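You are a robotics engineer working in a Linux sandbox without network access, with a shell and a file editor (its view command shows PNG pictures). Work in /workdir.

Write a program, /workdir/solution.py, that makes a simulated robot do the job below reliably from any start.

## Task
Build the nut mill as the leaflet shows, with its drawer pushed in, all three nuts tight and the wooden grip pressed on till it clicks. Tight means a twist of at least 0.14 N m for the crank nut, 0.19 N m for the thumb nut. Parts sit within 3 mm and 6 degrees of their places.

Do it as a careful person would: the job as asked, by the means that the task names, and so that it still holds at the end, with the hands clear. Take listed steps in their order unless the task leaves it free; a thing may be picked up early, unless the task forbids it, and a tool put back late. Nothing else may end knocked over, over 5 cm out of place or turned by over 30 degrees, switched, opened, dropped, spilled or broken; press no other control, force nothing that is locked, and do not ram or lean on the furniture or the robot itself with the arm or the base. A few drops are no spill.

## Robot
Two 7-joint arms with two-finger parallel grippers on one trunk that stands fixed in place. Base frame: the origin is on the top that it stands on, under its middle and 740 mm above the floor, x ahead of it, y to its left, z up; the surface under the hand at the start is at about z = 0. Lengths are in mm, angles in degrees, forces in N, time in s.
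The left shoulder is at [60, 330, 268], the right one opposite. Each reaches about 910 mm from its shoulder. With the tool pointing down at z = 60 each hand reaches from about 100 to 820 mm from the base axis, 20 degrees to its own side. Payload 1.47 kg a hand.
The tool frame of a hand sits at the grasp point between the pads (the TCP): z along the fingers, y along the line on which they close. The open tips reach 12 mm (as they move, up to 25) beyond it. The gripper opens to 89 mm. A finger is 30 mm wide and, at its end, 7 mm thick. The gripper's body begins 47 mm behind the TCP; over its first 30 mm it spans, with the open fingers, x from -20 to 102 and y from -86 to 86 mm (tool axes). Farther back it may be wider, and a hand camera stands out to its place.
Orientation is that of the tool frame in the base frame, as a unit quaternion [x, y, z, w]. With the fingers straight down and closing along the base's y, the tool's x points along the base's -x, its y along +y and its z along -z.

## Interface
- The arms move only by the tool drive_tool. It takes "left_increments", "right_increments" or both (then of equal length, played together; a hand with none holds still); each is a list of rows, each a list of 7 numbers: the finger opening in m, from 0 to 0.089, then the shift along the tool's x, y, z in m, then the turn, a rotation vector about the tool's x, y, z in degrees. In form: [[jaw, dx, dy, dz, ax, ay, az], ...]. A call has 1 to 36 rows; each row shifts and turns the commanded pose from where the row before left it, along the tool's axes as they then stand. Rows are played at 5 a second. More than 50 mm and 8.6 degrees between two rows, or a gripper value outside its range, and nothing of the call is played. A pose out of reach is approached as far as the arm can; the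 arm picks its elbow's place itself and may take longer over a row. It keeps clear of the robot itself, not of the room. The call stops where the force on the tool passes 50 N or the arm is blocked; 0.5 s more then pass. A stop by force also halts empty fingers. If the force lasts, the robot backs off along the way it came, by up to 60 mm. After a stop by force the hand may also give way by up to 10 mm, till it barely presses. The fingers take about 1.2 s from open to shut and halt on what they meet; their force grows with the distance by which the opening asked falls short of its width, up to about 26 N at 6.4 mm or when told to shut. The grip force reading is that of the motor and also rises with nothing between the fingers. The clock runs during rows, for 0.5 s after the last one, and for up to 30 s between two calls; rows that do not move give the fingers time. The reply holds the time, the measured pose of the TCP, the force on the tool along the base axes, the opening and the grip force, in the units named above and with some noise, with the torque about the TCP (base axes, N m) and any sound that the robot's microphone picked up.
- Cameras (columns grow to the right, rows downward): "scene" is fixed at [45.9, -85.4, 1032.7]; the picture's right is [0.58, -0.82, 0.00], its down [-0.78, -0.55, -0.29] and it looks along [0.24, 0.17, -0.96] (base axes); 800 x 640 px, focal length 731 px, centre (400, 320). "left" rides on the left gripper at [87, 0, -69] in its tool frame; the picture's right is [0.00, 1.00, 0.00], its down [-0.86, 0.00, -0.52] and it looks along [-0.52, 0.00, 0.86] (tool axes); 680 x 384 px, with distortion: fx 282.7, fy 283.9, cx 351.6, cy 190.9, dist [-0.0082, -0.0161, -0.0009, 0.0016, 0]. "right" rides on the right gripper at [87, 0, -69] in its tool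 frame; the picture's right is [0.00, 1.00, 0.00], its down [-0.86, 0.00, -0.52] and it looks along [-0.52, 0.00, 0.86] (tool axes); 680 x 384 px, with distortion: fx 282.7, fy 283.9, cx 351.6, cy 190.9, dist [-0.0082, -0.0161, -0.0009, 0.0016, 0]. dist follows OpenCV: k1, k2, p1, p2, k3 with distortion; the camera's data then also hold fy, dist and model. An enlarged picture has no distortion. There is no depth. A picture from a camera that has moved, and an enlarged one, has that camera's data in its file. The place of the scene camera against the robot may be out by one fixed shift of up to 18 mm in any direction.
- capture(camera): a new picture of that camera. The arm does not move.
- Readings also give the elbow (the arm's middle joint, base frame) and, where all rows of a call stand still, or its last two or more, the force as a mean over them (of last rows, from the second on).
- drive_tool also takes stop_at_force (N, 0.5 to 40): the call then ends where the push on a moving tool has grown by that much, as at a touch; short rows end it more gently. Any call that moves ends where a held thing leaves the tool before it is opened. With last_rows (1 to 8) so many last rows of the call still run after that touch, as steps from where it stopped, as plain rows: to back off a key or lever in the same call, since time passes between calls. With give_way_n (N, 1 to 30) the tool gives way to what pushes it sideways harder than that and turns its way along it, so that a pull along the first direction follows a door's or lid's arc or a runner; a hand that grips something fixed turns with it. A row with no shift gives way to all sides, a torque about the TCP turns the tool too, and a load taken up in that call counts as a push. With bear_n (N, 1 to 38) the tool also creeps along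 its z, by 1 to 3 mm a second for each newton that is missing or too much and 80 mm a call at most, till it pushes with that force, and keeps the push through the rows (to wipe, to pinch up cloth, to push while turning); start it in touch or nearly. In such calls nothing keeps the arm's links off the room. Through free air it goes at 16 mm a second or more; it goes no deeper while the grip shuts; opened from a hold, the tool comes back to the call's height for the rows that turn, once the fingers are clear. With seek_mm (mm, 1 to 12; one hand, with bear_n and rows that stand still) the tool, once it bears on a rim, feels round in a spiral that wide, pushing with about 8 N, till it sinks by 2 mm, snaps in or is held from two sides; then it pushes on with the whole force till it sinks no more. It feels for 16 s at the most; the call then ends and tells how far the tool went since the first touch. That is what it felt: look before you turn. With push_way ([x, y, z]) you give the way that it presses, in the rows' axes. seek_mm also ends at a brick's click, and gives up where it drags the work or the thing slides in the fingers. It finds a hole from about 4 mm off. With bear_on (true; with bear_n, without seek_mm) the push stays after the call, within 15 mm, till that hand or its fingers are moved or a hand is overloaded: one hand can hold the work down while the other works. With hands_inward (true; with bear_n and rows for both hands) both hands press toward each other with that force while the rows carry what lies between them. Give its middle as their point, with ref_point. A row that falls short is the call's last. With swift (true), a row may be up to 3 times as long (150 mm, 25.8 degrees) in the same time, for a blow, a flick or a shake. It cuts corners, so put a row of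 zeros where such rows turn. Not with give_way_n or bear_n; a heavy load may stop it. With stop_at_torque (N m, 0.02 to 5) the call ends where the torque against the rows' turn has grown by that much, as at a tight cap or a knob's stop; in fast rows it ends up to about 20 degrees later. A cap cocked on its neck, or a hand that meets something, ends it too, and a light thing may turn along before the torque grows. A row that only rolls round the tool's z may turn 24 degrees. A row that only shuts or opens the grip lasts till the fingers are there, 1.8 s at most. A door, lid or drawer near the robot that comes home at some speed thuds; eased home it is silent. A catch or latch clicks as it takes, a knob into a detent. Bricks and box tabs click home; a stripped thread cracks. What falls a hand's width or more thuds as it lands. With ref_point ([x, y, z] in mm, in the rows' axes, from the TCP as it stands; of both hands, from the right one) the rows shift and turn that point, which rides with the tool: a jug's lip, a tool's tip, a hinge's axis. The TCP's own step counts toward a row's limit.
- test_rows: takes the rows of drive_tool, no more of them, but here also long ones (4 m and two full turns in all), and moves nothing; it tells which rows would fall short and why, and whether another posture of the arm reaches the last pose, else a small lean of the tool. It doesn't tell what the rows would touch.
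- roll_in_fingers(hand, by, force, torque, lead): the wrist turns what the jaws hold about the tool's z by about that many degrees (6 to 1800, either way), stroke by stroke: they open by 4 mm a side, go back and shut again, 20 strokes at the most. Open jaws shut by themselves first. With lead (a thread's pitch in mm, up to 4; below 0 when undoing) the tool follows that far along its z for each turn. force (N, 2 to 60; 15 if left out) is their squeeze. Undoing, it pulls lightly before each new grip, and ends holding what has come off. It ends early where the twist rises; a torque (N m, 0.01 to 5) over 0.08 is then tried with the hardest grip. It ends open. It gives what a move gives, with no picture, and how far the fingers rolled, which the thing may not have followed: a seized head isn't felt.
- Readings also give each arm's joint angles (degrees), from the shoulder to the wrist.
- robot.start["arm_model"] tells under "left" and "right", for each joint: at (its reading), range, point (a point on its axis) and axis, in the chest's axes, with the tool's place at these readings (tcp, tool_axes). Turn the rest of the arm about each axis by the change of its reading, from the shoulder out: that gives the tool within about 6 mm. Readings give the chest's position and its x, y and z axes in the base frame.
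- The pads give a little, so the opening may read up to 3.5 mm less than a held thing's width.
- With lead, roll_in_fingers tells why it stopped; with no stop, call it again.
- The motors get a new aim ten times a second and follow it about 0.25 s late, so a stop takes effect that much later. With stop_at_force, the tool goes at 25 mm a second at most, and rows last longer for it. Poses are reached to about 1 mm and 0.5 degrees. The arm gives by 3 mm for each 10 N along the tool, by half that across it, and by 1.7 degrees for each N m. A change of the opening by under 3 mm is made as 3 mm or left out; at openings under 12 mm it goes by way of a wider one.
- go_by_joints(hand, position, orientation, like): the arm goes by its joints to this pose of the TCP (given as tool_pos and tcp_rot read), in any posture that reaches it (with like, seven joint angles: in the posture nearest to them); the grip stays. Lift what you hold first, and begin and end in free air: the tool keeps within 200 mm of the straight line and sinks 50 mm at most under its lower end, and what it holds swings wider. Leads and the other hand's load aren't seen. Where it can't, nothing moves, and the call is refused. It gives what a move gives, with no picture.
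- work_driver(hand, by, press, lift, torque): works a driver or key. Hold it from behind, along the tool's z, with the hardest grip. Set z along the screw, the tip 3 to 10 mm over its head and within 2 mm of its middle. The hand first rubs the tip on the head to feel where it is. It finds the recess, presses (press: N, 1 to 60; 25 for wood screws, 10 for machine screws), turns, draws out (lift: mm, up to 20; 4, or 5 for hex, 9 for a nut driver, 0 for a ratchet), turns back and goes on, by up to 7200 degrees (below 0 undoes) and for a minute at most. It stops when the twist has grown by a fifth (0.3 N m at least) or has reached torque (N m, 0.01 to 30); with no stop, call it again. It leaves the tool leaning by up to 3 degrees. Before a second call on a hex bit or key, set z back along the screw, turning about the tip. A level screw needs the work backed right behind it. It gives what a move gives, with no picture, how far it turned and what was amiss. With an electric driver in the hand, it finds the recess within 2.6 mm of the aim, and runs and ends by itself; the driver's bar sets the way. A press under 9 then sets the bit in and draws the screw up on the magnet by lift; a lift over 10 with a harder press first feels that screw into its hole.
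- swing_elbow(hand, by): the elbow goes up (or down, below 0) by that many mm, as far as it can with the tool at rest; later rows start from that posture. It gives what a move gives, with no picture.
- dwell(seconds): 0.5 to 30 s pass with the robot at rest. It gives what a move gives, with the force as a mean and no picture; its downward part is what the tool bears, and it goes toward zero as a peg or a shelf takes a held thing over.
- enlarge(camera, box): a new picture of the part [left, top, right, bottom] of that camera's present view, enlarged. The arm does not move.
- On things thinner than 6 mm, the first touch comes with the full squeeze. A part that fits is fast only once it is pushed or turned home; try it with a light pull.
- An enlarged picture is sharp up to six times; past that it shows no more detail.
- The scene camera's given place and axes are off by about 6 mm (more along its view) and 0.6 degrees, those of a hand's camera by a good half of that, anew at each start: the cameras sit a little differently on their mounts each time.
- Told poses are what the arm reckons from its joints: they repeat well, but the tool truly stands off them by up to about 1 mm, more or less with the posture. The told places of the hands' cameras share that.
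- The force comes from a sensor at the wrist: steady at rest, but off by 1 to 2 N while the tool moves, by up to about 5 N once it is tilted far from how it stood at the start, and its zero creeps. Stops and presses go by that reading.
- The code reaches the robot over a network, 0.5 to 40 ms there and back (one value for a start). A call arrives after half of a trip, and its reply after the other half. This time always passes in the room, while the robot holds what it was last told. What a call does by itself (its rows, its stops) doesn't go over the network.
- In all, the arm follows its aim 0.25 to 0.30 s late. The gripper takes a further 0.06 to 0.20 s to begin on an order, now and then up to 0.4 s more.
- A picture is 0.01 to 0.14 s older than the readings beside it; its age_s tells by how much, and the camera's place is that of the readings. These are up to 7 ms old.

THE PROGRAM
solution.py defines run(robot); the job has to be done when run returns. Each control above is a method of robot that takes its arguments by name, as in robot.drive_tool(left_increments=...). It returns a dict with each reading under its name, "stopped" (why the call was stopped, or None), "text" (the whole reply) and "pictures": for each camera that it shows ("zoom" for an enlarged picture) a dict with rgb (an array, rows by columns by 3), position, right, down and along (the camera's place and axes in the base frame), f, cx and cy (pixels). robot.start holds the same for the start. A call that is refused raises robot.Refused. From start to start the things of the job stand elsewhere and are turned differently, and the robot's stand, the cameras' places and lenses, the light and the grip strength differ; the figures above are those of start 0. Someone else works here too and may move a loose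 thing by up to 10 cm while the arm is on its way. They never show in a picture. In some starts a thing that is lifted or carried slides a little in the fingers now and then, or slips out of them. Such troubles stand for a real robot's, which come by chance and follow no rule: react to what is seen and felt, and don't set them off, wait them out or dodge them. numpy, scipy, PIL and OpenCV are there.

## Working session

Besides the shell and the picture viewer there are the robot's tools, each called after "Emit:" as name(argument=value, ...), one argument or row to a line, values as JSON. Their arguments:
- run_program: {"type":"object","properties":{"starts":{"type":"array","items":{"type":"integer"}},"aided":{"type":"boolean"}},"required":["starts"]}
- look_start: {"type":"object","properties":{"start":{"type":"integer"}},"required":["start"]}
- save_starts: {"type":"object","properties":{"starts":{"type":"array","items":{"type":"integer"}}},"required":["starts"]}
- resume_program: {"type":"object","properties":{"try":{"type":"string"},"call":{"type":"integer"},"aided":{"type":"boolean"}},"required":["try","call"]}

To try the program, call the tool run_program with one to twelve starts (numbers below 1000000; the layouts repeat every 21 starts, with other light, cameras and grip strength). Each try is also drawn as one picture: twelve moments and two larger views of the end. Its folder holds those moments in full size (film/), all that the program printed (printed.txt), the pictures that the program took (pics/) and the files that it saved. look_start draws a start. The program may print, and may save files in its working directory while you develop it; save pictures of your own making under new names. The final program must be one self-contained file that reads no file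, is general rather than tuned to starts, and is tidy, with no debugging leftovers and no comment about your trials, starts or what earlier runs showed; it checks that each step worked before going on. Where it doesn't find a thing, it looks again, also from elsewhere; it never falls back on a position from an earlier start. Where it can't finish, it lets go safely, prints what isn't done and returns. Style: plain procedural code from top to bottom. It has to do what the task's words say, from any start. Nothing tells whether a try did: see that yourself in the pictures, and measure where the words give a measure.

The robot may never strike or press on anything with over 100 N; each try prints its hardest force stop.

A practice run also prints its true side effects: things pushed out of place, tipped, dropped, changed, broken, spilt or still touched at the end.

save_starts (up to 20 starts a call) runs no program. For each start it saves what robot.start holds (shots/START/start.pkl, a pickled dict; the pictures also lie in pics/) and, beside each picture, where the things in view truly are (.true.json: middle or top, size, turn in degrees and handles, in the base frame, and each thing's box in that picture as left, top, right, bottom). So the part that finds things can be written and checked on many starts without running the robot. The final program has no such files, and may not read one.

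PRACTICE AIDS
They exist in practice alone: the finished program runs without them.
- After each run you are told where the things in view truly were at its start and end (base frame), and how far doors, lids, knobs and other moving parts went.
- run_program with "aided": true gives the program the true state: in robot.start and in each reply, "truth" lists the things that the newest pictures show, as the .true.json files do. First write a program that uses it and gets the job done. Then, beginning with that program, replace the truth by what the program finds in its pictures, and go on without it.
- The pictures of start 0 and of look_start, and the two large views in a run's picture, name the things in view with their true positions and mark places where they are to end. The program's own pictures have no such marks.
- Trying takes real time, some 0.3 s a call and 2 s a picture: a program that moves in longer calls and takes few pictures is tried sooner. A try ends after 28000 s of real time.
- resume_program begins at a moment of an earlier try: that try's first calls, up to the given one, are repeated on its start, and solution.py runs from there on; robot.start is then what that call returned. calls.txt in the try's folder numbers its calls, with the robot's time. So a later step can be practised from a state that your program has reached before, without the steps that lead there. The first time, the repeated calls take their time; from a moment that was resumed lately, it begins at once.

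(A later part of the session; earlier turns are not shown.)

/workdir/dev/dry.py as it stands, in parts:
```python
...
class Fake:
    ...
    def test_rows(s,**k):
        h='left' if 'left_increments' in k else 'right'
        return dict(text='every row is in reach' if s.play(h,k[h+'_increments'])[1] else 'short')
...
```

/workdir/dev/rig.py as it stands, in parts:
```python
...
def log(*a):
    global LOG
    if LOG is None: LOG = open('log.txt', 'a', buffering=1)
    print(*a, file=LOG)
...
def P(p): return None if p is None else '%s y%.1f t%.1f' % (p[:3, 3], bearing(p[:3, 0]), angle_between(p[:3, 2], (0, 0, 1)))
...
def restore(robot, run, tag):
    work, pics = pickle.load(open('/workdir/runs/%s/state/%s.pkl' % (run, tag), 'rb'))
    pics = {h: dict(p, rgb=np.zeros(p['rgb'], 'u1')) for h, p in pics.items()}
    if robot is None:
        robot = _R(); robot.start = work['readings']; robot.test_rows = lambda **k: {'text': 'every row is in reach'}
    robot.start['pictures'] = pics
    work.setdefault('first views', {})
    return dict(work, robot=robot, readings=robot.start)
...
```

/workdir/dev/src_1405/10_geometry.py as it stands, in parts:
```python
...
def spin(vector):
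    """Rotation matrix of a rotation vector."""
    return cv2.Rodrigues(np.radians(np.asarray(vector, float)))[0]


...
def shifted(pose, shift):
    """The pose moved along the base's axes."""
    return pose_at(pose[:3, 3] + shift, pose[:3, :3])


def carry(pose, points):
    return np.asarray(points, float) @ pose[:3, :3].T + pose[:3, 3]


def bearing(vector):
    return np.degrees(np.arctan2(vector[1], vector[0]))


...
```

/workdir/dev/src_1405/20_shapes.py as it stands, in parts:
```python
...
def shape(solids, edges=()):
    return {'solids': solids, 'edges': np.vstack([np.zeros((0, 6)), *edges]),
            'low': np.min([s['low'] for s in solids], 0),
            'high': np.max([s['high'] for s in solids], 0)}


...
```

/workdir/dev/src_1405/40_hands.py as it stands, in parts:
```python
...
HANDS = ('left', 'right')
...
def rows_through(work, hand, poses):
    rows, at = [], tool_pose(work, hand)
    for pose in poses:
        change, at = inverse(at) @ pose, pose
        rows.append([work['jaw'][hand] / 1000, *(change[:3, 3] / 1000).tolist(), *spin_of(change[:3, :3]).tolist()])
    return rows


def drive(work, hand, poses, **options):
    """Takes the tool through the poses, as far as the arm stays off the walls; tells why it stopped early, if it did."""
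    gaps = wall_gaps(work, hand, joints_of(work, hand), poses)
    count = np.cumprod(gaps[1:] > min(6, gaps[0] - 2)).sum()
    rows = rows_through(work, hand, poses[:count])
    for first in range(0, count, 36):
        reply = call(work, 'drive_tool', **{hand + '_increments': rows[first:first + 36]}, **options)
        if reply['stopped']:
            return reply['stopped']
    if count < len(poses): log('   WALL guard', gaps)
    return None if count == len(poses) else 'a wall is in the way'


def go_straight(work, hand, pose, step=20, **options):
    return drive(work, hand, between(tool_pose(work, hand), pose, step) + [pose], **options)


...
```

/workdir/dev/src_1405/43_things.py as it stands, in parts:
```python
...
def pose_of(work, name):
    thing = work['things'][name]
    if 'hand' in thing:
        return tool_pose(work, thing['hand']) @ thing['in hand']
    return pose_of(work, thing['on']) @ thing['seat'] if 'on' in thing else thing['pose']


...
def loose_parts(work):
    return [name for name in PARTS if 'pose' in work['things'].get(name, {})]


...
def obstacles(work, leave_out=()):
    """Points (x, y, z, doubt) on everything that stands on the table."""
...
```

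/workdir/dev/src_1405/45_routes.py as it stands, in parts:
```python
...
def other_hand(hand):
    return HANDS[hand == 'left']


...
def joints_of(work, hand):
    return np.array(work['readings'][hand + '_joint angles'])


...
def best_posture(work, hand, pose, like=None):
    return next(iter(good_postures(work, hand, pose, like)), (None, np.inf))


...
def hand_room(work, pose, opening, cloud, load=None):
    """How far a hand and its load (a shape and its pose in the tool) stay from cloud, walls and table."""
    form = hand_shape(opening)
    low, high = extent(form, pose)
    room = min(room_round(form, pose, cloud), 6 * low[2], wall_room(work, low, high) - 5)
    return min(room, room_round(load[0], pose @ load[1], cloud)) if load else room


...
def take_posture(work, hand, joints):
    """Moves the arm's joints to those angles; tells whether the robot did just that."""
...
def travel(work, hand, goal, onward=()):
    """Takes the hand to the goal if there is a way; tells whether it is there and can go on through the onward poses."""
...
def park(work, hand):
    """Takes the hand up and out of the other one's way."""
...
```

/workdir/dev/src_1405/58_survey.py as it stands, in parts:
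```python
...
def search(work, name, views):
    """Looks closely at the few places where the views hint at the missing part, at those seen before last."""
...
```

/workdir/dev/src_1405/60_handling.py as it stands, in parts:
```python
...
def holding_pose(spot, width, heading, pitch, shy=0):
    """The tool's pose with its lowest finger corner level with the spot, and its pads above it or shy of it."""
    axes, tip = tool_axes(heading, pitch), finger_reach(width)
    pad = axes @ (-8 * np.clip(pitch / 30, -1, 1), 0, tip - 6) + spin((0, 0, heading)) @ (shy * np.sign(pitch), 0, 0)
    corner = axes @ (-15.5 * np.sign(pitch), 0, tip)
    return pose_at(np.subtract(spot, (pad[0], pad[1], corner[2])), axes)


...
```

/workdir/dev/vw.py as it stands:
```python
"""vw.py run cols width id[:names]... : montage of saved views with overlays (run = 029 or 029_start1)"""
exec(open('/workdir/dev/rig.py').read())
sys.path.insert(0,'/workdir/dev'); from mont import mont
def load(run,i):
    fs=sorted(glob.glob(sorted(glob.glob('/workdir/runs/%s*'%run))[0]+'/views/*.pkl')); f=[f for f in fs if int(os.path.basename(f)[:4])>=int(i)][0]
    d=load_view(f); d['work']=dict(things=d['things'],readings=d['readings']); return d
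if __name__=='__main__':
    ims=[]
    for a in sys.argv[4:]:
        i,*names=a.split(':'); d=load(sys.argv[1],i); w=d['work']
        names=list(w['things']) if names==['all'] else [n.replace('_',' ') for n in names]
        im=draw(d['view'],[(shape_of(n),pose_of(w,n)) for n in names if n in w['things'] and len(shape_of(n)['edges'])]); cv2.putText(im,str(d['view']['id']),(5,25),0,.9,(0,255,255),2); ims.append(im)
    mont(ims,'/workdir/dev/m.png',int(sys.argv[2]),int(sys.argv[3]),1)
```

```bash
cd /workdir && grep -h -E "astray|refused" runs/052_start*/log.txt | cut -c1-230; echo; grep -n -A42 "STEP crank nut" runs/052_start126/log.txt | cut -c1-170 | head -90
```

```text
   refused left [369.3 295.5 154.6] y29.0 t146.1 [-17.6 -71.9  40.5 170.8  24.7  46.2  25.5] [-23.6 -62.3  62.2 173.8  48.3  32.4  19.1] it found no way there; nothing moved
   refused left [354.8 309.1  95.7] y45.0 t145.0 [-17.6 -71.9  40.5 170.8  24.7  46.2  25.5] [-30.2 -51.3  78.  174.6  41.3  22.8  48.4] it found no way there; nothing moved
   refused left [ 165.7 -158.1  224.2] y-84.7 t179.8 [ 51.3  21.9  27.3 121.1 -15.7  40.2   4.3] [ 34.6   8.2  45.5 110.6  -6.7  63.7  -1.9] it found no way there; nothing moved
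   refused right [240.8  -7.  289.2] y43.8 t100.0 [ 46.4 -36.3  40.2 174.9  18.7 -34.7  28.2] [ 58.  -16.7  37.8 177.3  54.6 -62.3  -7. ] it found no way there; nothing moved
   refused right [241.3 -22.6 339.9] y33.1 t100.0 [  5.8 -60.6  25.5 159.6 -28.4  26.2  53.1] [ 29.6 -77.8  37.8 177.7 -42.8  -2.   79.9] it found no way there; nothing moved
   refused left [430.6 -86.  446.9] y-3.9 t104.4 [ 26.5   6.1  19.8 113.2 -36.3   0.7  74.1] [  3.7 -14.2  26.5 131.6 -59.  -28.9  72.1] it found no way there; nothing moved
   astray 21 right [346.9 -84.7 403.7] y63.1 t101.0 [ 38.  -30.6  49.6 165.7  67.4 -42.8 -19.9] [ 53.9 -51.9   9.9 169.9  57.3 -24.2 -47.3] [ 58.9 -51.1   7.2 168.7  62.7 -27.  -53.8]
   refused left [395.3  -5.6 236.3] y-87.9 t113.5 [ 32.8  -3.7  12.6 137.6 -22.2   7.7   3.1] [ 40.    2.5 -18.5 156.1 -51.7 -52.3   8.7] it found no way there; nothing moved
   refused left [216.5 138.5 200. ] y-95.2 t112.8 [-40.2 -53.5  19.5 167.7  44.7  99.4 -53.1] [ -47.7  -61.6   34.6  177.8   75.   117.9 -140.7] it found no way there; nothing moved
   refused left [112.1 242.8  68.7] y-60.0 t143.0 [ 57.4 -42.3   1.9 152.2   0.3 107.2  -1.8] [ 58.4 -21.6   1.4 169.3   0.3  69.2  -0.6] it found no way there; nothing moved
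   refused left [110.8 244.9  68.7] y-60.0 t150.0 [ 57.4 -42.3   1.9 152.2   0.3 107.2  -1.8] [ 58.8 -33.    1.  174.9   0.3  68.   -0.7] it found no way there; nothing moved
   refused left [251.2 270.8  67.4] y20.0 t180.0 [-11.6 -64.3  27.9 169.5  26.1  73.6  13.5] [-20.1 -57.8  54.8 177.5  53.6  59.3   2.2] it found no way there; nothing moved
   refused left [251.2 270.8  67.4] y35.0 t180.0 [-11.6 -64.3  27.9 169.5  26.1  73.6  13.5] [-20.1 -57.8  54.8 177.5  53.6  59.3  17.2] it found no way there; nothing moved
   refused left [251.2 270.8  67.4] y35.0 t180.0 [-15.9 -56.4  27.  161.7  23.3  73.1  12.6] [-20.1 -57.8  54.8 177.5  53.6  59.3  17.2] it found no way there; nothing moved
   refused left [251.2 270.8  67.4] y5.0 t180.0 [-15.9 -56.4  27.  161.7  23.3  73.1  12.6] [-20.1 -57.8  54.8 177.5  53.6  59.3 -12.8] it found no way there; nothing moved
   refused left [251.2 270.8  67.4] y5.0 t180.0 [-19.4 -49.4  26.4 153.8  20.5  73.6  12.4] [-20.1 -57.8  54.8 177.5  53.6  59.3 -12.8] it found no way there; nothing moved
   refused left [251.2 270.8  67.4] y50.0 t180.0 [-19.4 -49.4  26.4 153.8  20.5  73.6  12.4] [-20.1 -57.8  54.8 177.5  53.6  59.3  32.2] it found no way there; nothing moved
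   refused left [251.2 270.8  67.4] y-10.0 t180.0 [-19.4 -49.4  26.4 153.8  20.5  73.6  12.4] [-20.1 -57.8  54.8 177.5  53.6  59.3 -27.8] it found no way there; nothing moved
   refused left [251.2 270.8  67.4] y65.0 t180.0 [-19.4 -49.4  26.4 153.8  20.5  73.6  12.4] [-20.1 -57.8  54.8 177.5  53.6  59.3  47.2] it found no way there; nothing moved
   refused left [251.2 270.8  67.4] y-25.0 t180.0 [-19.4 -49.4  26.4 153.8  20.5  73.6  12.4] [-20.1 -57.8  54.8 177.5  53.6  59.3 -42.8] it found no way there; nothing moved
   refused left [251.2 270.8  67.4] y80.0 t180.0 [-19.4 -49.4  26.4 153.8  20.5  73.6  12.4] [-20.1 -57.8  54.8 177.5  53.6  59.3  62.2] it found no way there; nothing moved
   refused left [251.2 270.8  67.4] y-40.0 t180.0 [-19.4 -49.4  26.4 153.8  20.5  73.6  12.4] [-20.1 -57.8  54.8 177.5  53.6  59.3 -57.8] it found no way there; nothing moved
   refused left [251.2 270.8  67.4] y95.0 t180.0 [-19.4 -49.4  26.4 153.8  20.5  73.6  12.4] [-20.1 -57.8  54.8 177.5  53.6  59.3  77.2] it found no way there; nothing moved
   refused left [ 110.8 -240.9   98.7] y60.0 t150.0 [ 43.8   7.1  17.5 123.9  14.5  39.4  23.8] [ 50.3  22.7  33.5 124.4  27.7  14.7 113.7] it found no way there; nothing moved
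   refused left [ 113.5 -235.7  127. ] y60.3 t143.1 [ 50.7  22.   33.7 125.2  57.1  13.3  86. ] [ 42.8  18.9  41.  126.5  47.5  15.   95.6] it found no way there; nothing moved
   refused left [ 171.3 -245.6   94.6] y73.9 t165.8 [ 70.3  27.7   7.8 113.    7.6  27.4 144.3] [ 72.4  24.2   5.5 112.4   9.2  31.5 143.7] it found no way there; nothing moved
   astray 20 left [562.  244.8  95.7] y-5.0 t145.0 [  7.4  -9.8   1.9 142.2  -9.6  13.   13.1] [ 24.6  11.7 -10.6 146.9  15.5 -13.5  -6.2] [ 29.4  11.9 -19.2 147.4  -0.8 -13.5   7.7]
   refused left [561.4 244.8 254.9] y-5.0 t144.9 [ 32.4  12.7 -21.1 147.5   2.1 -14.2   6.1] [ 21.3 -12.6 -11.9 140.4 -17.2  17.6  18.8] it found no way there; nothing moved
   refused left [259.2 277.9  64.2] y15.0 t180.0 [-11.5 -61.7  18.9 157.8  16.5  82.9  10.6] [-17.6 -49.1  47.9 177.6  46.4  50.7  -0.3] it found no way there; nothing moved
   astray 15 left [171.2 160.7 259. ] y-105.0 t180.0 [ 49.8 -56.8 -13.  151.7 -11.7  84.  -17. ] [ 91.2 -64.3 -21.9 153.7 -19.6  89.  -23.3] [ 88.1 -63.3 -19.9 153.9 -18.   88.  -25.5]
   astray 16 left [171.2 160.7  67.7] y-105.0 t180.0 [ 88.1 -63.3 -19.9 153.9 -18.   88.  -25.5] [ 94.5 -56.9 -54.8 177.1 -53.4  58.6 -13.3] [ 92.2 -54.5 -51.6 177.4 -50.3  56.3 -15.4]
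   astray 13 left [ 66.9 445.7 257.9] y124.2 t143.0 [-70.2 -43.3   1.1 148.6   5.1  93.3   7. ] [-116.   -43.3    5.6  148.7   11.2  110.8   11.6] [-112.4  -43.2    2.5  148.9   10.4  110.4   13.7]
   refused left [ 91.3 226.7 107.8] y89.6 t120.0 [ -12.3   11.3   59.   143.2  -16.7   96.5 -105.6] [  -7.4   36.7   88.4  150.4  -24.9   97.6 -153.9] it found no way there; nothing moved
   astray 12 left [ 96.6 173.3 139.6] y141.5 t119.9 [  -3.9   37.2   83.8  150.5  -26.    95.2 -153.2] [ -35.9   34.    90.   145.    -4.7   91.8 -143.4] [ -35.8   36.8   90.   144.9   -6.3   92.1 -141.1]
   refused left [189.8  95.4 250. ] y-89.5 t113.5 [-14.  -32.   25.8 170.6 -79.2 -50.7 -21.2] [-47.5 -28.5  41.9 176.2 -99.3 -88.9  22.8] it found no way there; nothing moved
   refused left [469.2 247.2 269.3] y-93.5 t130.3 [  5.4 -34.5   6.4 163.3 -96.  -41.6  -4.4] [ -1.1 -36.6  10.5 162.2 -43.    7.4 -47.2] it found no way there; nothing moved
   refused left [487.3 176.4 274.1] y-109.1 t126.8 [  5.4 -34.5   6.4 163.3 -96.  -41.6  -4.4] [ -5.3 -28.1  16.8 155.4 -61.1  -3.2 -40.5] it found no way there; nothing moved
   refused left [482.  262.  260.7] y-93.6 t133.0 [  5.4 -34.5   6.4 163.3 -96.  -41.6  -4.4] [ -1.9 -32.4   9.3 159.6 -42.3   9.  -51. ] it found no way there; nothing moved
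   refused left [497.8 256.7 262.5] y-94.3 t133.1 [  5.4 -34.5   6.4 163.3 -96.  -41.6  -4.4] [ -4.8 -28.8  12.4 156.4 -42.    8.4 -51.3] it found no way there; nothing moved
   refused left [496.7 193.6 267.9] y-108.4 t127.3 [  5.4 -34.5   6.4 163.3 -96.  -41.6  -4.4] [-11.7 -27.4  21.5 154.4 -62.6  -2.5 -41.5] it found no way there; nothing moved
   refused left [507.5 262.3 266.1] y-95.4 t132.1 [  5.4 -34.5   6.4 163.3 -96.  -41.6  -4.4] [ -4.7 -26.9  10.  154.9 -47.1   6.7 -49.9] it found no way there; nothing moved
   refused left [354.8 212.1 120. ] y-44.0 t113.5 [ 24.5   2.5 -21.5 173.6 -45.  -55.4 -37.3] [  2.3  33.7 -17.6 177.  -55.  -91.1 -19.2] it found no way there; nothing moved
   astray 16 left [276.1 194.6 200. ] y30.5 t113.5 [ 78.  -24.3 -21.  167.  -58.6  50.9  88.8] [110.8 -30.3 -24.8 163.9 -60.9  99.  147.6] [105.2 -29.1 -19.5 164.1 -59.8  96.5 146.4]
   astray 12 left [265.8 189.6 160. ] y30.7 t113.5 [116.4  -4.5 -32.8 163.7 -60.4  77.9 162.3] [120.5 -21.4 -34.5 163.8 -60.5  93.6 155.7] [114.6 -20.4 -28.5 164.1 -59.5  91.6 154.7]
   refused left [113.7 241.2  60.7] y119.9 t119.6 [   3.6   26.2   50.5  150.9  -17.7   76.4 -162.2] [  -4.4   19.7   60.3  151.9  -13.2   80.9 -165.6] it found no way there; nothing moved
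   refused left [383.9  -3.2 198.1] y-123.6 t128.0 [ 85.4 -20.  -51.8 148.  -36.1   1.6 -47.5] [ 63.3  -3.5 -39.5 154.3 -62.  -31.5 -18.3] it found no way there; nothing moved
   astray 13 left [380.3 -25.  207.5] y-104.9 t129.5 [-18.2  -0.3  52.2 142.4 -37.1 -15.2   0.2] [-45.9 -14.6  71.5 149.2 -68.5 -37.5  18.9] [-40.9 -12.1  67.2 149.6 -67.9 -34.8  17.3]
   astray 14 left [250.   71.7 104.1] y-95.3 t149.8 [-40.9 -12.1  67.2 149.6 -67.9 -34.8  17.3] [-69.7 -27.9  87.  155.2 -99.8 -58.3  37.5] [ -69.4  -25.1   86.9  154.8 -101.5  -55.8   38.7]
   refused left [307.8  66.4  95.2] y-94.2 t144.8 [ -69.4  -25.1   86.9  154.8 -101.5  -55.8   38.7] [-72.4  12.8  88.2 161.6 -86.  -16.8  11.6] it found no way there; nothing moved
   astray 18 left [342.9  50.9 150.7] y-107.2 t141.4 [ -69.4  -25.1   86.9  154.8 -101.5  -55.8   38.7] [-40.9 -29.   62.1 157.9 -81.7 -38.8  20.5] [-36.7 -26.   58.5 158.4 -81.6 -35.4  19.1]
   refused left [245.3 229.4  67.7] y0.0 t180.0 [  1.3 -60.2  18.3 153.5  15.8  85.5   9.3] [  1.1 -44.8  40.  177.3  38.4  46.9   3.5] it found no way there; nothing moved
   refused left [ 201.5 -230.6   59.5] y-60.0 t180.0 [ 38.3  10.7  20.5 113.8  -0.8  55.2  -7.1] [ 66.8  32.8  10.4 101.3  -7.7  46.5  20.8] it found no way there; nothing moved
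   refused left [ 198.  -232.5  267.6] y-104.9 t179.4 [ 21.2  85.1  89.6  94.8 -84.6  89.5  11. ] [ 26.7  44.9  77.9  80.1 -43.2  89.   -3.7] it found no way there; nothing moved

224:STEP crank nut 768 MB 322
225-   crank [353.4  49.4 158.5] y-166.0 t6.0 off [-1.   0.1  0. ] 0.39
226-   measure crank nut [364.7 175.5  -0. ] y-65.0 t0.0 moved [ 0.2 -0.  -0. ] 0.0 score ['0.69']
227-#784 gripped crank nut t1192 [364.8 176.1  28.9] h55 F [-0.2, -0.3, 1.1] op 21.6 cpu103
228-   held crank nut [ 0.2 -0.2  0. ] 0.69
229-   peek [-0.4 -0.  -6.4]
230-   aim tip [351.4  49.2  57. ] y-76.0 t0.0 moved [-3.1 -0.1 -0. ] 0.0 0.72
231-   slid? crank nut [-0.5 -0.1  0.4] [ 0.4 -0.5 -0. ] ['1.41', '0.83', '0.83', '1.43', '1.43'] 
232-#799 down crank nut short -0.9 t1205 [352.5  48.6 205. ] h29 F [-0.1, -0.3, 1.9] op 21.6 cpu105
233-   refused right [240.8  -7.  289.2] y43.8 t100.0 [ 46.4 -36.3  40.2 174.9  18.7 -34.7  28.2] [ 58.  -16.7  37.8 177.3  54.6 -62.3  -7. ] it found no way there; nothi
234-   no route right [232.3   4.6 199.2] y28.8 t100.0
235-MISHAP the crank cannot be held
236-CHECKPOINT mishap806 call 806
237-STEP make_safe 806 MB 322
238-STEP survey 806 MB 322
239-   no route left [320. 560. 300.] y40.0 t180.0
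240-   no route left [401.3 571.2 300. ] y43.1 t151.2
241-   no route left [371.4 533.6 300. ] y41.5 t180.0
242-   no route left [320. 560. 300.] y40.0 t180.0
243-   still there body 0.34 0.2893399333533933
244-   still there board 0.52 0.21374252989550763
245-   still there grip 0.46 0.4353966725263693
246:STEP crank nut 879 MB 327
247-   crank [353.1  49.2 158.5] y-166.0 t6.1 off [ 2.   0.2 -0. ] 0.48
248-#887 turned 20 t1279 [288.1   6.3 201.2] h-30 F [-0.7, -0.1, 1.2] op 8.1 cpu116
249-   crank [353.3  49.  158.5] y-147.8 t6.0 off [ 2.1  0.  -0. ] 0.53
250-   refused right [241.3 -22.6 339.9] y33.1 t100.0 [  5.8 -60.6  25.5 159.6 -28.4  26.2  53.1] [ 29.6 -77.8  37.8 177.7 -42.8  -2.   79.9] it found no way there; nothi
251-MISHAP the crank cannot be held
252-CHECKPOINT mishap900 call 900
253-STEP make_safe 900 MB 327
254-STEP survey 901 MB 327
255-   no route left [320. 560. 300.] y40.0 t180.0
256-   no route left [383.9 589.  300. ] y36.1 t155.6
257-   no route left [366.4 538.9 300. ] y34.1 t173.6
258-   no route left [320. 560. 300.] y40.0 t180.0
259-   still there body 0.36 0.17129307748034264
260-   still there board 0.58 0.4049165639852623
261-   still there grip 0.47 0.30433820918482096
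262:STEP crank nut 973 MB 327
263-   crank [353.2  49.1 158.5] y-147.6 t6.0 off [1.9 0.1 0. ] 0.55
264-#981 turned 40 t1363 [329.1 -24.4 201.6] h-60 F [-1.6, -3.6, 1.9] op 8.1 cpu127
265-   crank [352.4  51.  158.5] y-107.8 t6.0 off [ 1.1  2.  -0. ] 0.33
266-#1002 fork short -0.2 t1394 [326.8 -28.7 191.5] h73 F [6.8, -0.2, -3.8] op 25.6 cpu129
267-#1004 rolled [ 31.3 -10.8  12.  132.7   2.6  57.8 -34.5] t1404 [352.2  49.2 202.2] h-76 F [-0.1, -0.3, 1.1] op 33.5 cpu129
268-#1008 rolled [ 29.8 -10.3  13.9 132.2   2.4  58.2 -34.6] t1419 [352.3  47.7 201.1] h-77 F [-0.3, -0.2, 1.3] op 33.5 cpu129
269-#1012 rolled [ 28.9 -10.4  14.4 132.4   2.8  58.1 -34.9] t1434 [352.4  48.9 200.7] h-77 F [-0.2, -0.3, 1.2] op 34.1 cpu129
270-#1014 rolled [ 28.6 -10.8  14.6 133.    3.5  57.4 -35.1] t1447 [352.1  48.8 200.2] h-76 F [-0.4, 0.2, 1.1] op 32.8 cpu129
271-#1017 rolled [ 28.2 -10.7  15.1 133.    3.4  57.4 -34.9] t1461 [351.6  48.5 199.3] h-76 F [-0.1, -0.3, 1.1] op 32.8 cpu129
272-#1023 rolled [ 27.8 -10.3  15.4 132.6   3.3  57.8 -35. ] t1478 [352.1  48.4 198.6] h-76 F [-0.1, -0.1, 1.2] op 32.8 cpu129
273-#1025 rolled [ 27.6 -10.4  15.6 132.8   3.4  57.5 -35.2] t1491 [352.   48.5 198.3] h-76 F [-0.4, -0.4, 1.3] op 32.8 cpu129
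274-#1029 rolled [ 27.  -10.4  16.3 132.7   3.4  57.6 -34.9] t1506 [352.1  48.3 198.4] h-76 F [-0.2, 0.2, 1.2] op 32.4 cpu129
275-#1031 rolled [ 26.8 -10.4  16.3 132.7   3.7  57.7 -35.3] t1519 [352.5  48.9 198.1] h-76 F [-0.4, -0.2, 1.3] op 32.4 cpu129
276-#1034 rolled [ 26.7 -10.6  16.4 132.7   3.5  57.6 -35.3] t1533 [353.   49.3 199.6] h-76 F [-0.3, -0.3, 1.2] op 32.8 cpu129
277-#1039 rolled [ 26.9 -10.9  16.2 133.1   4.   57.3 -35.7] t1549 [351.8  48.6 199.5] h-76 F [-0.4, -0.4, 1.3] op 32.8 cpu129
278-#1041 rolled [ 26.6 -10.6  16.9 132.9   3.2  57.5 -34.8] t1562 [351.6  48.  198.7] h-76 F [-0.2, -0.5, 1.4] op 32.8 cpu129
279-#1043 rolled [ 26.6 -10.9  16.5 133.3   3.9  57.1 -35.2] t1576 [351.9  49.2 198. ] h-76 F [-0.5, -0.4, 1.2] op 32.8 cpu129
280-#1047 rolled [ 26.8 -10.6  16.4 132.9   3.6  57.6 -35.3] t1591 [351.9  49.1 198.5] h-76 F [-0.5, -0.4, 1.4] op 32.8 cpu129
281-   #1052 roll_in_fingers: stopped: the twist at the wrist rose to the torque asked for
282-#1052 rolled [ 19.4 -10.6  23.7 132.4   4.8  58.   42.2] t1624 [352.2  48.1 198.2] h2 F [-0.4, -0.3, 1.4] op 32.8 cpu130
283-   seated crank nut [ 0.1 -1.2 -2.6] tilt 0.0 0.49 1.00
284-CHECKPOINT step13 call 1061
285-STEP grip 1061 MB 327
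286-   crank [353.5  48.1 158.5] y-111.7 t0.4 off [ 2.1 -1.  -0. ] 0.68
287-   measure grip [ 149.6 -310.2    9.5] y7.7 t82.0 moved [ 1.  -1.1 -0. ] -0.7 score ['0.54']
288-#1074 gripped grip t1650 [ 181.3 -306.2   32.5] h8 F [-0.3, -0.2, 1.4] op 26.0 cpu131
289-   held grip [ 0.1 -0.1  0. ] 0.64
290-   refused left [430.6 -86.  446.9] y-3.9 t104.4 [ 26.5   6.1  19.8 113.2 -36.3   0.7  74.1] [  3.7 -14.2  26.5 131.6 -59.  -28.9  72.1] it found no way there; nothin
291-   peek [ 87.2  -0.2 -37. ]
292-   aim pin [351.3  48.5 158.5] y-109.9 t0.0 moved [ 0.  -0.6 -0. ] -0.0 0.86
293-   slid? grip [ 0.4  0.2 -0.1] [-0.1  0.2 -0.2] ['1.42', '1.47', '1.47', '1.29', '1.29'] 
294-#1092 down grip short -1.9 t1671 [317.4  -6.6 202.7] h-65 F [0.4, 0.9, 2.0] op 26.0 cpu133
295-   seated grip [-0.4 -0.2  5. ] tilt 0.0 0.35 1.00
296-CHECKPOINT step14 call 1095
297-STEP press_grip 1095 MB 327
298-   crank [353.5  49.  158.5] y-112.0 t6.0 off [ 2.1 -0.  -0. ] 0.61
299-#1107 turned 160 t1699 [400.7 107.7 214.5] h-30 F [0.0, -0.1, 1.5] op 26.0 cpu137
300-   crank [353.4  50.  158.5] y50.0 t6.0 off [ 2.1  0.9 -0. ] 0.45
301-#1119 fork short -0.1 t1714 [406.3 118.4 181.4] h-26 F [-0.6, -0.4, 0.9] op 65.7 cpu138
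302-   #1120 drive_tool: heard: snap
303-#1121 pinched t1722 [406.4 118.8 181.9] h-26 F [-0.8, -0.3, 1.5] op 50.1 cpu138
304-   no route left [320. 560. 300.] y40.0 t180.0
```

```bash
cd /workdir && cat dev/mk.py; cat runs/051_start109/solution.py | head -40; grep -n -E "^ *(87[0-9]|88[0-9])\b" runs/044_start86/calls.txt | cut -c1-260; sed -n 1,30p src/58_survey.py
```

```text
"""self-contained dev build (with logging) -> solution.py"""
import glob,sys
rig=open('/workdir/dev/rig.py').read().split('\n')
head='\n'.join(rig[1:4]); tail='\n'.join(rig[5:]).replace('CAP = 3300','CAP = 5400')
open('/workdir/solution.py','w').write(head+'\n'+'\n\n'.join(open(f).read() for f in sorted(glob.glob('/workdir/src/[0-9]*.py')))+'\n'+tail)
exec(open('/workdir/dev/rig.py').read())
def go(work,j,tag='',say=True):
    t=work['readings']['time']; a=joints_of(work,'left'); ok=take_posture(work,'left',j); b=joints_of(work,'left')
    (p0,p1),(b0,b1)=arm_at(work,'left',[a,j]); off=np.abs(arm_at(work,'left',[b])[1][0]-b1).max()
    if say: log(tag,ok,'tcp %.0f->%.0f wrist %.0f->%.0f'%(p0[2,3],p1[2,3],b0[-1,2],b1[-1,2]),'dj %.0f'%np.abs(a-j).max(),'off %.0f'%off,'wrist got %.0f'%arm_at(work,'left',[b])[1][0][-1,2])
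    return off
def at(work,r,z,pitch,roll=0,az=-20): return best_posture(work,'left',pose_at((60+r*np.cos(np.radians(az)),330+r*np.sin(np.radians(az)),z),tool_axes(az,pitch))@turned((0,0,roll)))[0]
def slow(work,j):
    a=joints_of(work,'left')
    if np.abs(a-j)[[1,2]].max()>50: go(work,at(work,520,400,0),'',False); a=joints_of(work,'left')
    for k in np.linspace(a,j,int(np.abs(a-j).max()/12)+2)[1:]: go(work,k,'slow',False)
def run(robot):
    work=begin(robot); work['table']=np.array([(-35,-1000),(745,1000.)])
    take_posture(work,'right',best_posture(work,'right',station('right',320,560,40,0))[0])
    slow(work,at(work,500,400,0)); r=520
    def t(a,b): slow(work,at(work,r,*a)); go(work,at(work,r,*b),'%s -> %s'%(a,b))
    t((350,82,0,-35),(350,82,0,25)); t((350,82),(350,82,40)); t((350,82,90),(350,82,0)); t((350,82,40),(350,82,0))
    t((550,82),(350,82)); t((650,82),(350,82))
    for p in (68,65,62): t((350,p),(350,82))
    for p in (60,65,70,74,78): t((350,0),(350,p))
    for z in (220,250,280,310): t((z,0),(350,82))
    t((450,60),(350,82)); t((450,70),(350,82)); t((350,82),(350,95)); t((350,75),(350,100))
870:870 1365.3 s enlarge
871:871 1365.3 s enlarge
872:872 1367.9 s go_by_joints
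873:873 1391.5 s go_by_joints
874:874 1393.3 s go_by_joints
875:875 1394.6 s go_by_joints
876:876 1394.6 s enlarge
877:877 1396.1 s go_by_joints
878:878 1398.6 s go_by_joints
879:879 1400.6 s go_by_joints
880:880 1410.2 s go_by_joints
881:881 1412.0 s go_by_joints
882:882 1413.7 s go_by_joints
883:883 1415.5 s drive_tool
884:884 1415.5 s test_rows
885:885 1415.5 s enlarge
886:886 1416.6 s drive_tool
887:887 1418.4 s drive_tool
888:888 1420.0 s drive_tool
889:889 1420.0 s enlarge
# ---------------------------------------------------------------------------------------------
# Surveying the table
# ---------------------------------------------------------------------------------------------

# Where the left hand looks from (x, y, heading, pitch); the right one mirrors them.
STATIONS = ((400, 100, -34, 0), (420, 100, -34, 40), (450, 330, 0, 40), (400, 560, 25, 30), (340, 520, 25, 0), (390, 330, 0, 0))
# Scores of a close look: one that settles the matter, and the least that is acted on.
SURE, FAINT = 0.33, 0.19


def begin(robot):
    """All that the program knows, as it stands at the start."""
    start = robot.start
    work = {'robot': robot, 'readings': start, 'heard': '', 'builder': None, 'table': None, 'surveys': 0, 'tried': set(), 'mishaps': []}
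    work.update({key: np.zeros((0, 4)) for key in ('clutter', 'first clutter', 'kept free')})
    work.update({key: {} for key in ('things', 'searched', 'first views', 'jaw', 'shoulder', 'ranges', 'mount', 'lens', 'light')})
    note_pose(work, 'mast', np.eye(4))
    for hand, base in zip(HANDS, ('arm base 1', 'arm base 2')):
        tool, picture = tool_pose(work, hand), start['pictures'][hand]
        axes = camera_axes(picture)
        work['jaw'][hand] = WIDEST
        work['shoulder'][hand] = np.add(start['chest position'], start['arm_model'][hand]['point'][0])
        work['ranges'][hand] = np.array(start['arm_model'][hand]['range'])
        work['mount'][hand] = pose_at(axes=tool[:3, :3].T @ axes)
        work['lens'][hand] = pose_at(axes.T @ (picture['position'] - tool[:3, 3]))
        work['light'][hand] = light_in(picture['rgb'])
        note_pose(work, base, flat_pose(*work['shoulder'][hand][:2]), 9)
    return work
```

```bash
cd /workdir && grep -n -E "^ *(68[3-9]|69[0-9]|70[01])\b" runs/052_start137/calls.txt | cut -c1-200; python dev/vw.py 052_start137 3 640 686:collar 690:collar 695:collar >/dev/null; cp dev/m.png dev/m0.png; python dev/vw.py 052_start128 3 640 608:collar 619:collar >/dev/null; python - <<'EOF'
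import cv2, numpy as np
a,b=cv2.imread('/workdir/dev/m0.png'),cv2.imread('/workdir/dev/m.png')
w=max(a.shape[1],b.shape[1]); pad=lambda x: cv2.copyMakeBorder(x,0,0,0,w-x.shape[1],0)
cv2.imwrite('/workdir/dev/m.png',np.vstack([pad(a),pad(b)]))
EOF
```

```text
683:683 1054.4 s drive_tool
684:684 1054.4 s enlarge
685:685 1060.9 s go_by_joints
686:686 1061.7 s go_by_joints
687:687 1064.3 s go_by_joints
688:688 1065.6 s go_by_joints
689:689 1066.9 s go_by_joints
690:690 1068.2 s go_by_joints
691:691 1069.3 s drive_tool
692:692 1069.3 s test_rows
693:693 1069.4 s enlarge
694:694 1070.5 s drive_tool
695:695 1071.4 s drive_tool
696:696 1072.3 s drive_tool
697:697 1073.3 s drive_tool
698:698 1074.2 s drive_tool
699:699 1075.9 s drive_tool
700:700 1076.9 s drive_tool
701:701 1077.8 s drive_tool
```

View /workdir/dev/m.png

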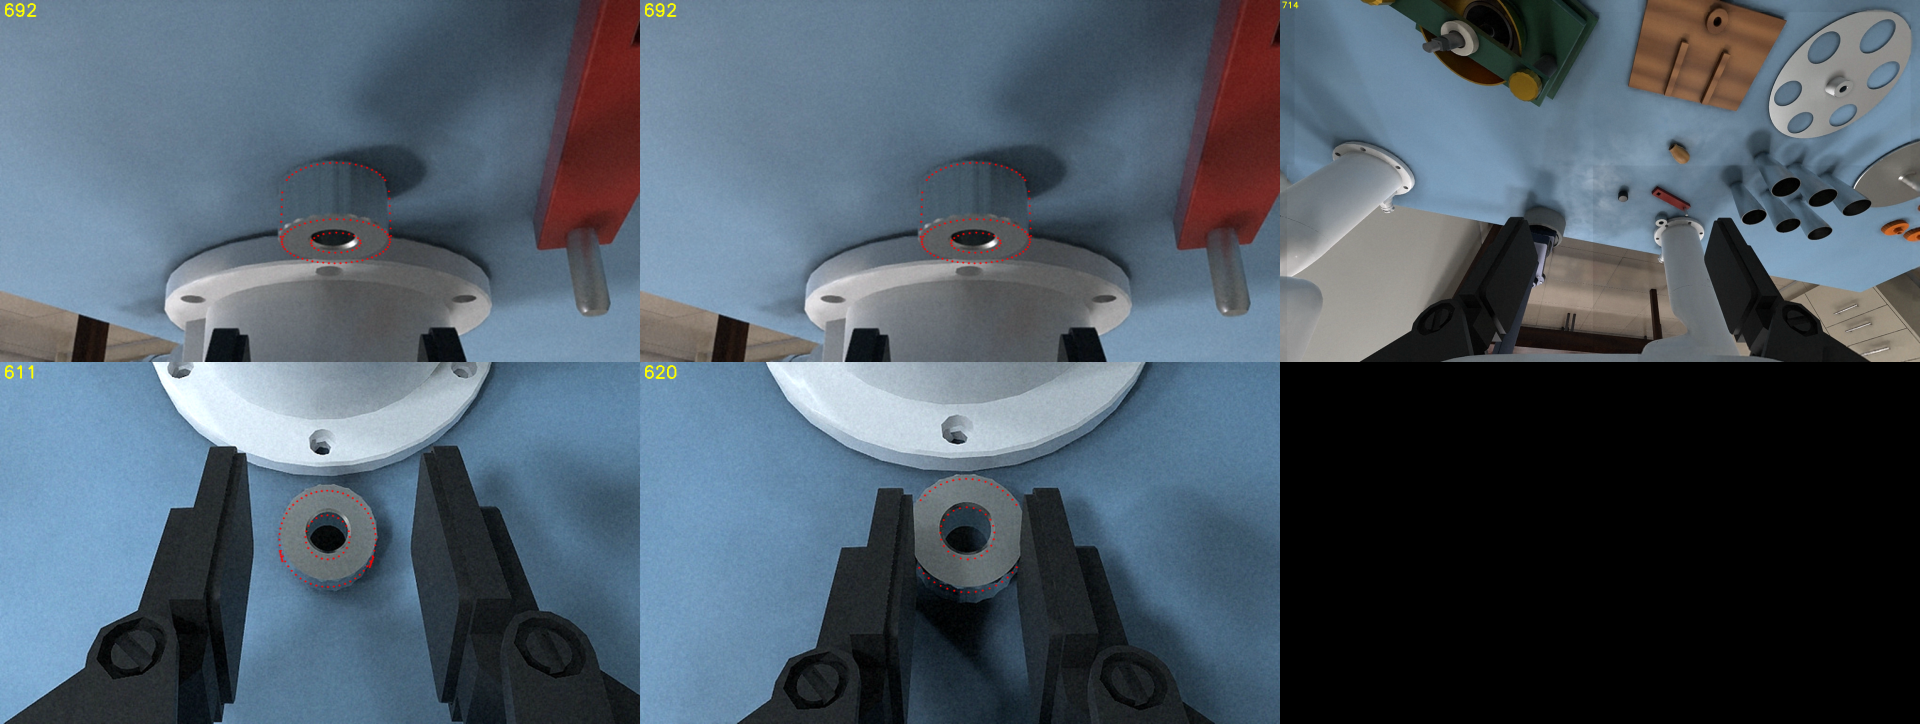

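```bash
cd /workdir && cat > solution.py <<'EOF'
exec(open('/workdir/dev/rig.py').read())
import re
def run(robot):
    two = robot.start['truth'][0]['centre'][1] > 300
    work = restore(robot, '044_start86' if two else '044_start95', 'fresh')
    work['jaw'] = {h: 37. for h in HANDS}
    base = work['shoulder']['left' if two else 'right'] * (1, 1, 0); own = 'left' if two else 'right'
    for n in loose_parts(work):
        if n != 'collar' and np.linalg.norm(pose_of(work, n)[:3, 3] - base) < 330: log('near', n, P(pose_of(work, n)))
    az = bearing(pose_of(work, 'collar')[:3, 3] - base); out = spin((0, 0, az)) @ (1, 0, 0); log('collar', P(pose_of(work, 'collar')), az)
    for hand in (own, other_hand(own)):
        park(work, other_hand(hand))
        for pitch in (-37, -30, -22, -15, 15, 30, 45, 60, 75):
            heading = az if pitch < 0 else az + 180
            def at(d, up=0):
                p = holding_pose((0, 0, 1.5 + up), 28, heading, pitch)
                corner = carry(p, (15.5 * np.sign(pitch), 0, 24.7))
                return shifted(p, base + out * d - corner * (1, 1, 0))
            up = 30
            for d in (90, 100, 110):
                try: ok = travel(work, hand, at(d, up + 20), [at(d, up)])
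                except RuntimeError as e: log('err', e); ok = False
                if ok: break
            if not ok: log(hand, pitch, 'cannot'); continue
            res = []
            for jaw, low in ((37, 0), (37, 30), (10, 0)):
                work['jaw'][hand] = jaw
                rows = rows_through(work, hand, [at(d, low), at(87, low)] + [at(x, low) for x in np.arange(86, 55, -1.)])
                t = robot.test_rows(**{hand + '_increments': rows})['text']
                m = re.search(r'rows? (\d+)', t); res.append((jaw, low, 89 - int(m.group(1)) if m else None))
                if jaw == 37 and low == 0: log('    ', t[:170].replace('\n', ' '))
            work['jaw'][hand] = 37
            near = None
            for x in range(d - 2, 58, -2):
                j = best_posture(work, hand, at(x, up + 20), joints_of(work, hand))[0]
                if j is None or not take_posture(work, hand, j): break
                near = x
            log(hand, 'pitch', pitch, 'from', d, 'first failing inner corner', res, 'by joints down to', near, joints_of(work, hand), 'my room', [round(hand_room(work, at(x), 37, obstacles(work, loose_parts(work))), 1) for x in (65, 70, 75, 80)])
            go_straight(work, hand, at(d + 20, up + 40))
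EOF
```

```text
(no output)
```

Emit:
run_program(
  starts=[2,11],
  aided=true,
)

```text
start 2: the program ran to its end; ended at 154 s after 184 calls; force stops 0; side effects: none; picture: runs/053_start2/film.png
truly, at the start (base frame, mm): mill body middle [390.0, 449.0, 73.0], turned -78.0 degrees; meal drawer middle [242.0, 536.0, 19.0], turned -179.0 degrees; burr ring middle [193.0, 783.0, 12.0], turned -106.0 degrees; cone shaft middle [486.0, 213.0, 73.0], turned -91.0 degrees; brass hopper middle [346.0, 685.0, 26.0], turned 55.0 degrees; bridge bar middle [441.0, 213.0, 23.0], turned -91.0 degrees; nylon bush middle [377.0, 576.0, 5.0], turned -120.0 degrees; knurled collar middle [103.0, 258.0, 8.0], turned 175.0 degrees; crank arm middle [305.0, 233.0, 16.0], turned 101.0 degrees; long spacer middle [459.0, 595.0, 30.0], turned 102.0 degrees; long spacer middle [396.0, 845.0, 30.0], turned 60.0 degrees; wooden grip middle [259.0, 386.0, 12.0], turned -41.0 degrees; crank nut middle [192.0, 398.0, 9.0], turned -15.0 degrees; thumb nut middle [512.0, 351.0, 9.0], turned -72.0 degrees; thumb nut middle [289.0, 138.0, 9.0], turned 50.0 degrees; kulfi mould middle [321.0, 26.0, 43.0], turned 90.0 degrees
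truly, at the end (base frame, mm): mill body middle [390.0, 449.0, 73.0], turned -78.0 degrees; meal drawer middle [242.0, 536.0, 19.0], turned -179.0 degrees; burr ring middle [193.0, 783.0, 12.0], turned -106.0 degrees; cone shaft middle [486.0, 213.0, 73.0], turned -91.0 degrees; brass hopper middle [346.0, 685.0, 26.0], turned 55.0 degrees; bridge bar middle [441.0, 213.0, 23.0], turned -91.0 degrees; nylon bush middle [377.0, 576.0, 5.0], turned -120.0 degrees; knurled collar middle [103.0, 258.0, 8.0], turned 175.0 degrees; crank arm middle [305.0, 233.0, 16.0], turned 101.0 degrees; long spacer middle [459.0, 595.0, 30.0], turned 102.0 degrees; long spacer middle [396.0, 845.0, 30.0], turned 60.0 degrees; wooden grip middle [259.0, 386.0, 12.0], turned -41.0 degrees; crank nut middle [192.0, 398.0, 9.0], turned -15.0 degrees; thumb nut middle [512.0, 351.0, 9.0], turned -72.0 degrees; thumb nut middle [289.0, 138.0, 9.0], turned 50.0 degrees; kulfi mould middle [321.0, 26.0, 43.0], turned 90.0 degrees

start 11: the program ran to its end; ended at 173 s after 222 calls; force stops 0; side effects: none; picture: runs/053_start11/film.png
truly, at the start (base frame, mm): mill body middle [400.0, 72.0, 73.0], turned -109.0 degrees; meal drawer middle [287.0, -100.0, 19.0], turned -86.0 degrees; burr ring middle [95.0, 227.0, 12.0], turned -2.0 degrees; cone shaft middle [481.0, -166.0, 73.0], turned -84.0 degrees; brass hopper middle [490.0, 270.0, 26.0], turned 4.0 degrees; bridge bar middle [436.0, -171.0, 23.0], turned -84.0 degrees; nylon bush middle [283.0, 182.0, 5.0], turned -1.0 degrees; knurled collar middle [104.0, -255.0, 8.0], turned -91.0 degrees; crank arm middle [169.0, -257.0, 16.0], turned -106.0 degrees; long spacer middle [416.0, 225.0, 30.0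], turned 175.0 degrees; long spacer middle [421.0, 389.0, 30.0], turned -123.0 degrees; wooden grip middle [286.0, -214.0, 12.0], turned 130.0 degrees; crank nut middle [149.0, -151.0, 9.0], turned 162.0 degrees; thumb nut middle [212.0, 258.0, 9.0], turned -155.0 degrees; thumb nut middle [564.0, -199.0, 9.0], turned -168.0 degrees; parts board middle [439.0, -170.0, 9.0], turned -84.0 degrees
truly, at the end (base frame, mm): mill body middle [400.0, 72.0, 73.0], turned -109.0 degrees; meal drawer middle [287.0, -100.0, 19.0], turned -86.0 degrees; burr ring middle [95.0, 227.0, 12.0], turned -2.0 degrees; cone shaft middle [481.0, -166.0, 73.0], turned -84.0 degrees; brass hopper middle [490.0, 270.0, 26.0], turned 4.0 degrees; bridge bar middle [436.0, -171.0, 23.0], turned -84.0 degrees; nylon bush middle [283.0, 182.0, 5.0], turned -1.0 degrees; knurled collar middle [104.0, -255.0, 8.0], turned -91.0 degrees; crank arm middle [169.0, -257.0, 16.0], turned -106.0 degrees; long spacer middle [416.0, 225.0, 30.0], turned 175.0 degrees; long spacer middle [421.0, 389.0, 30.0], turned -123.0 degrees; wooden grip middle [286.0, -214.0, 12.0], turned 130.0 degrees; crank nut middle [149.0, -151.0, 9.0], turned 162.0 degrees; thumb nut middle [212.0, 258.0, 9.0], turned -155.0 degrees; thumb nut middle [564.0, -199.0, 9.0], turned -168.0 degrees; kulfi mould middle [243.0, -374.0, 43.0], turned 90.0 degrees
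```

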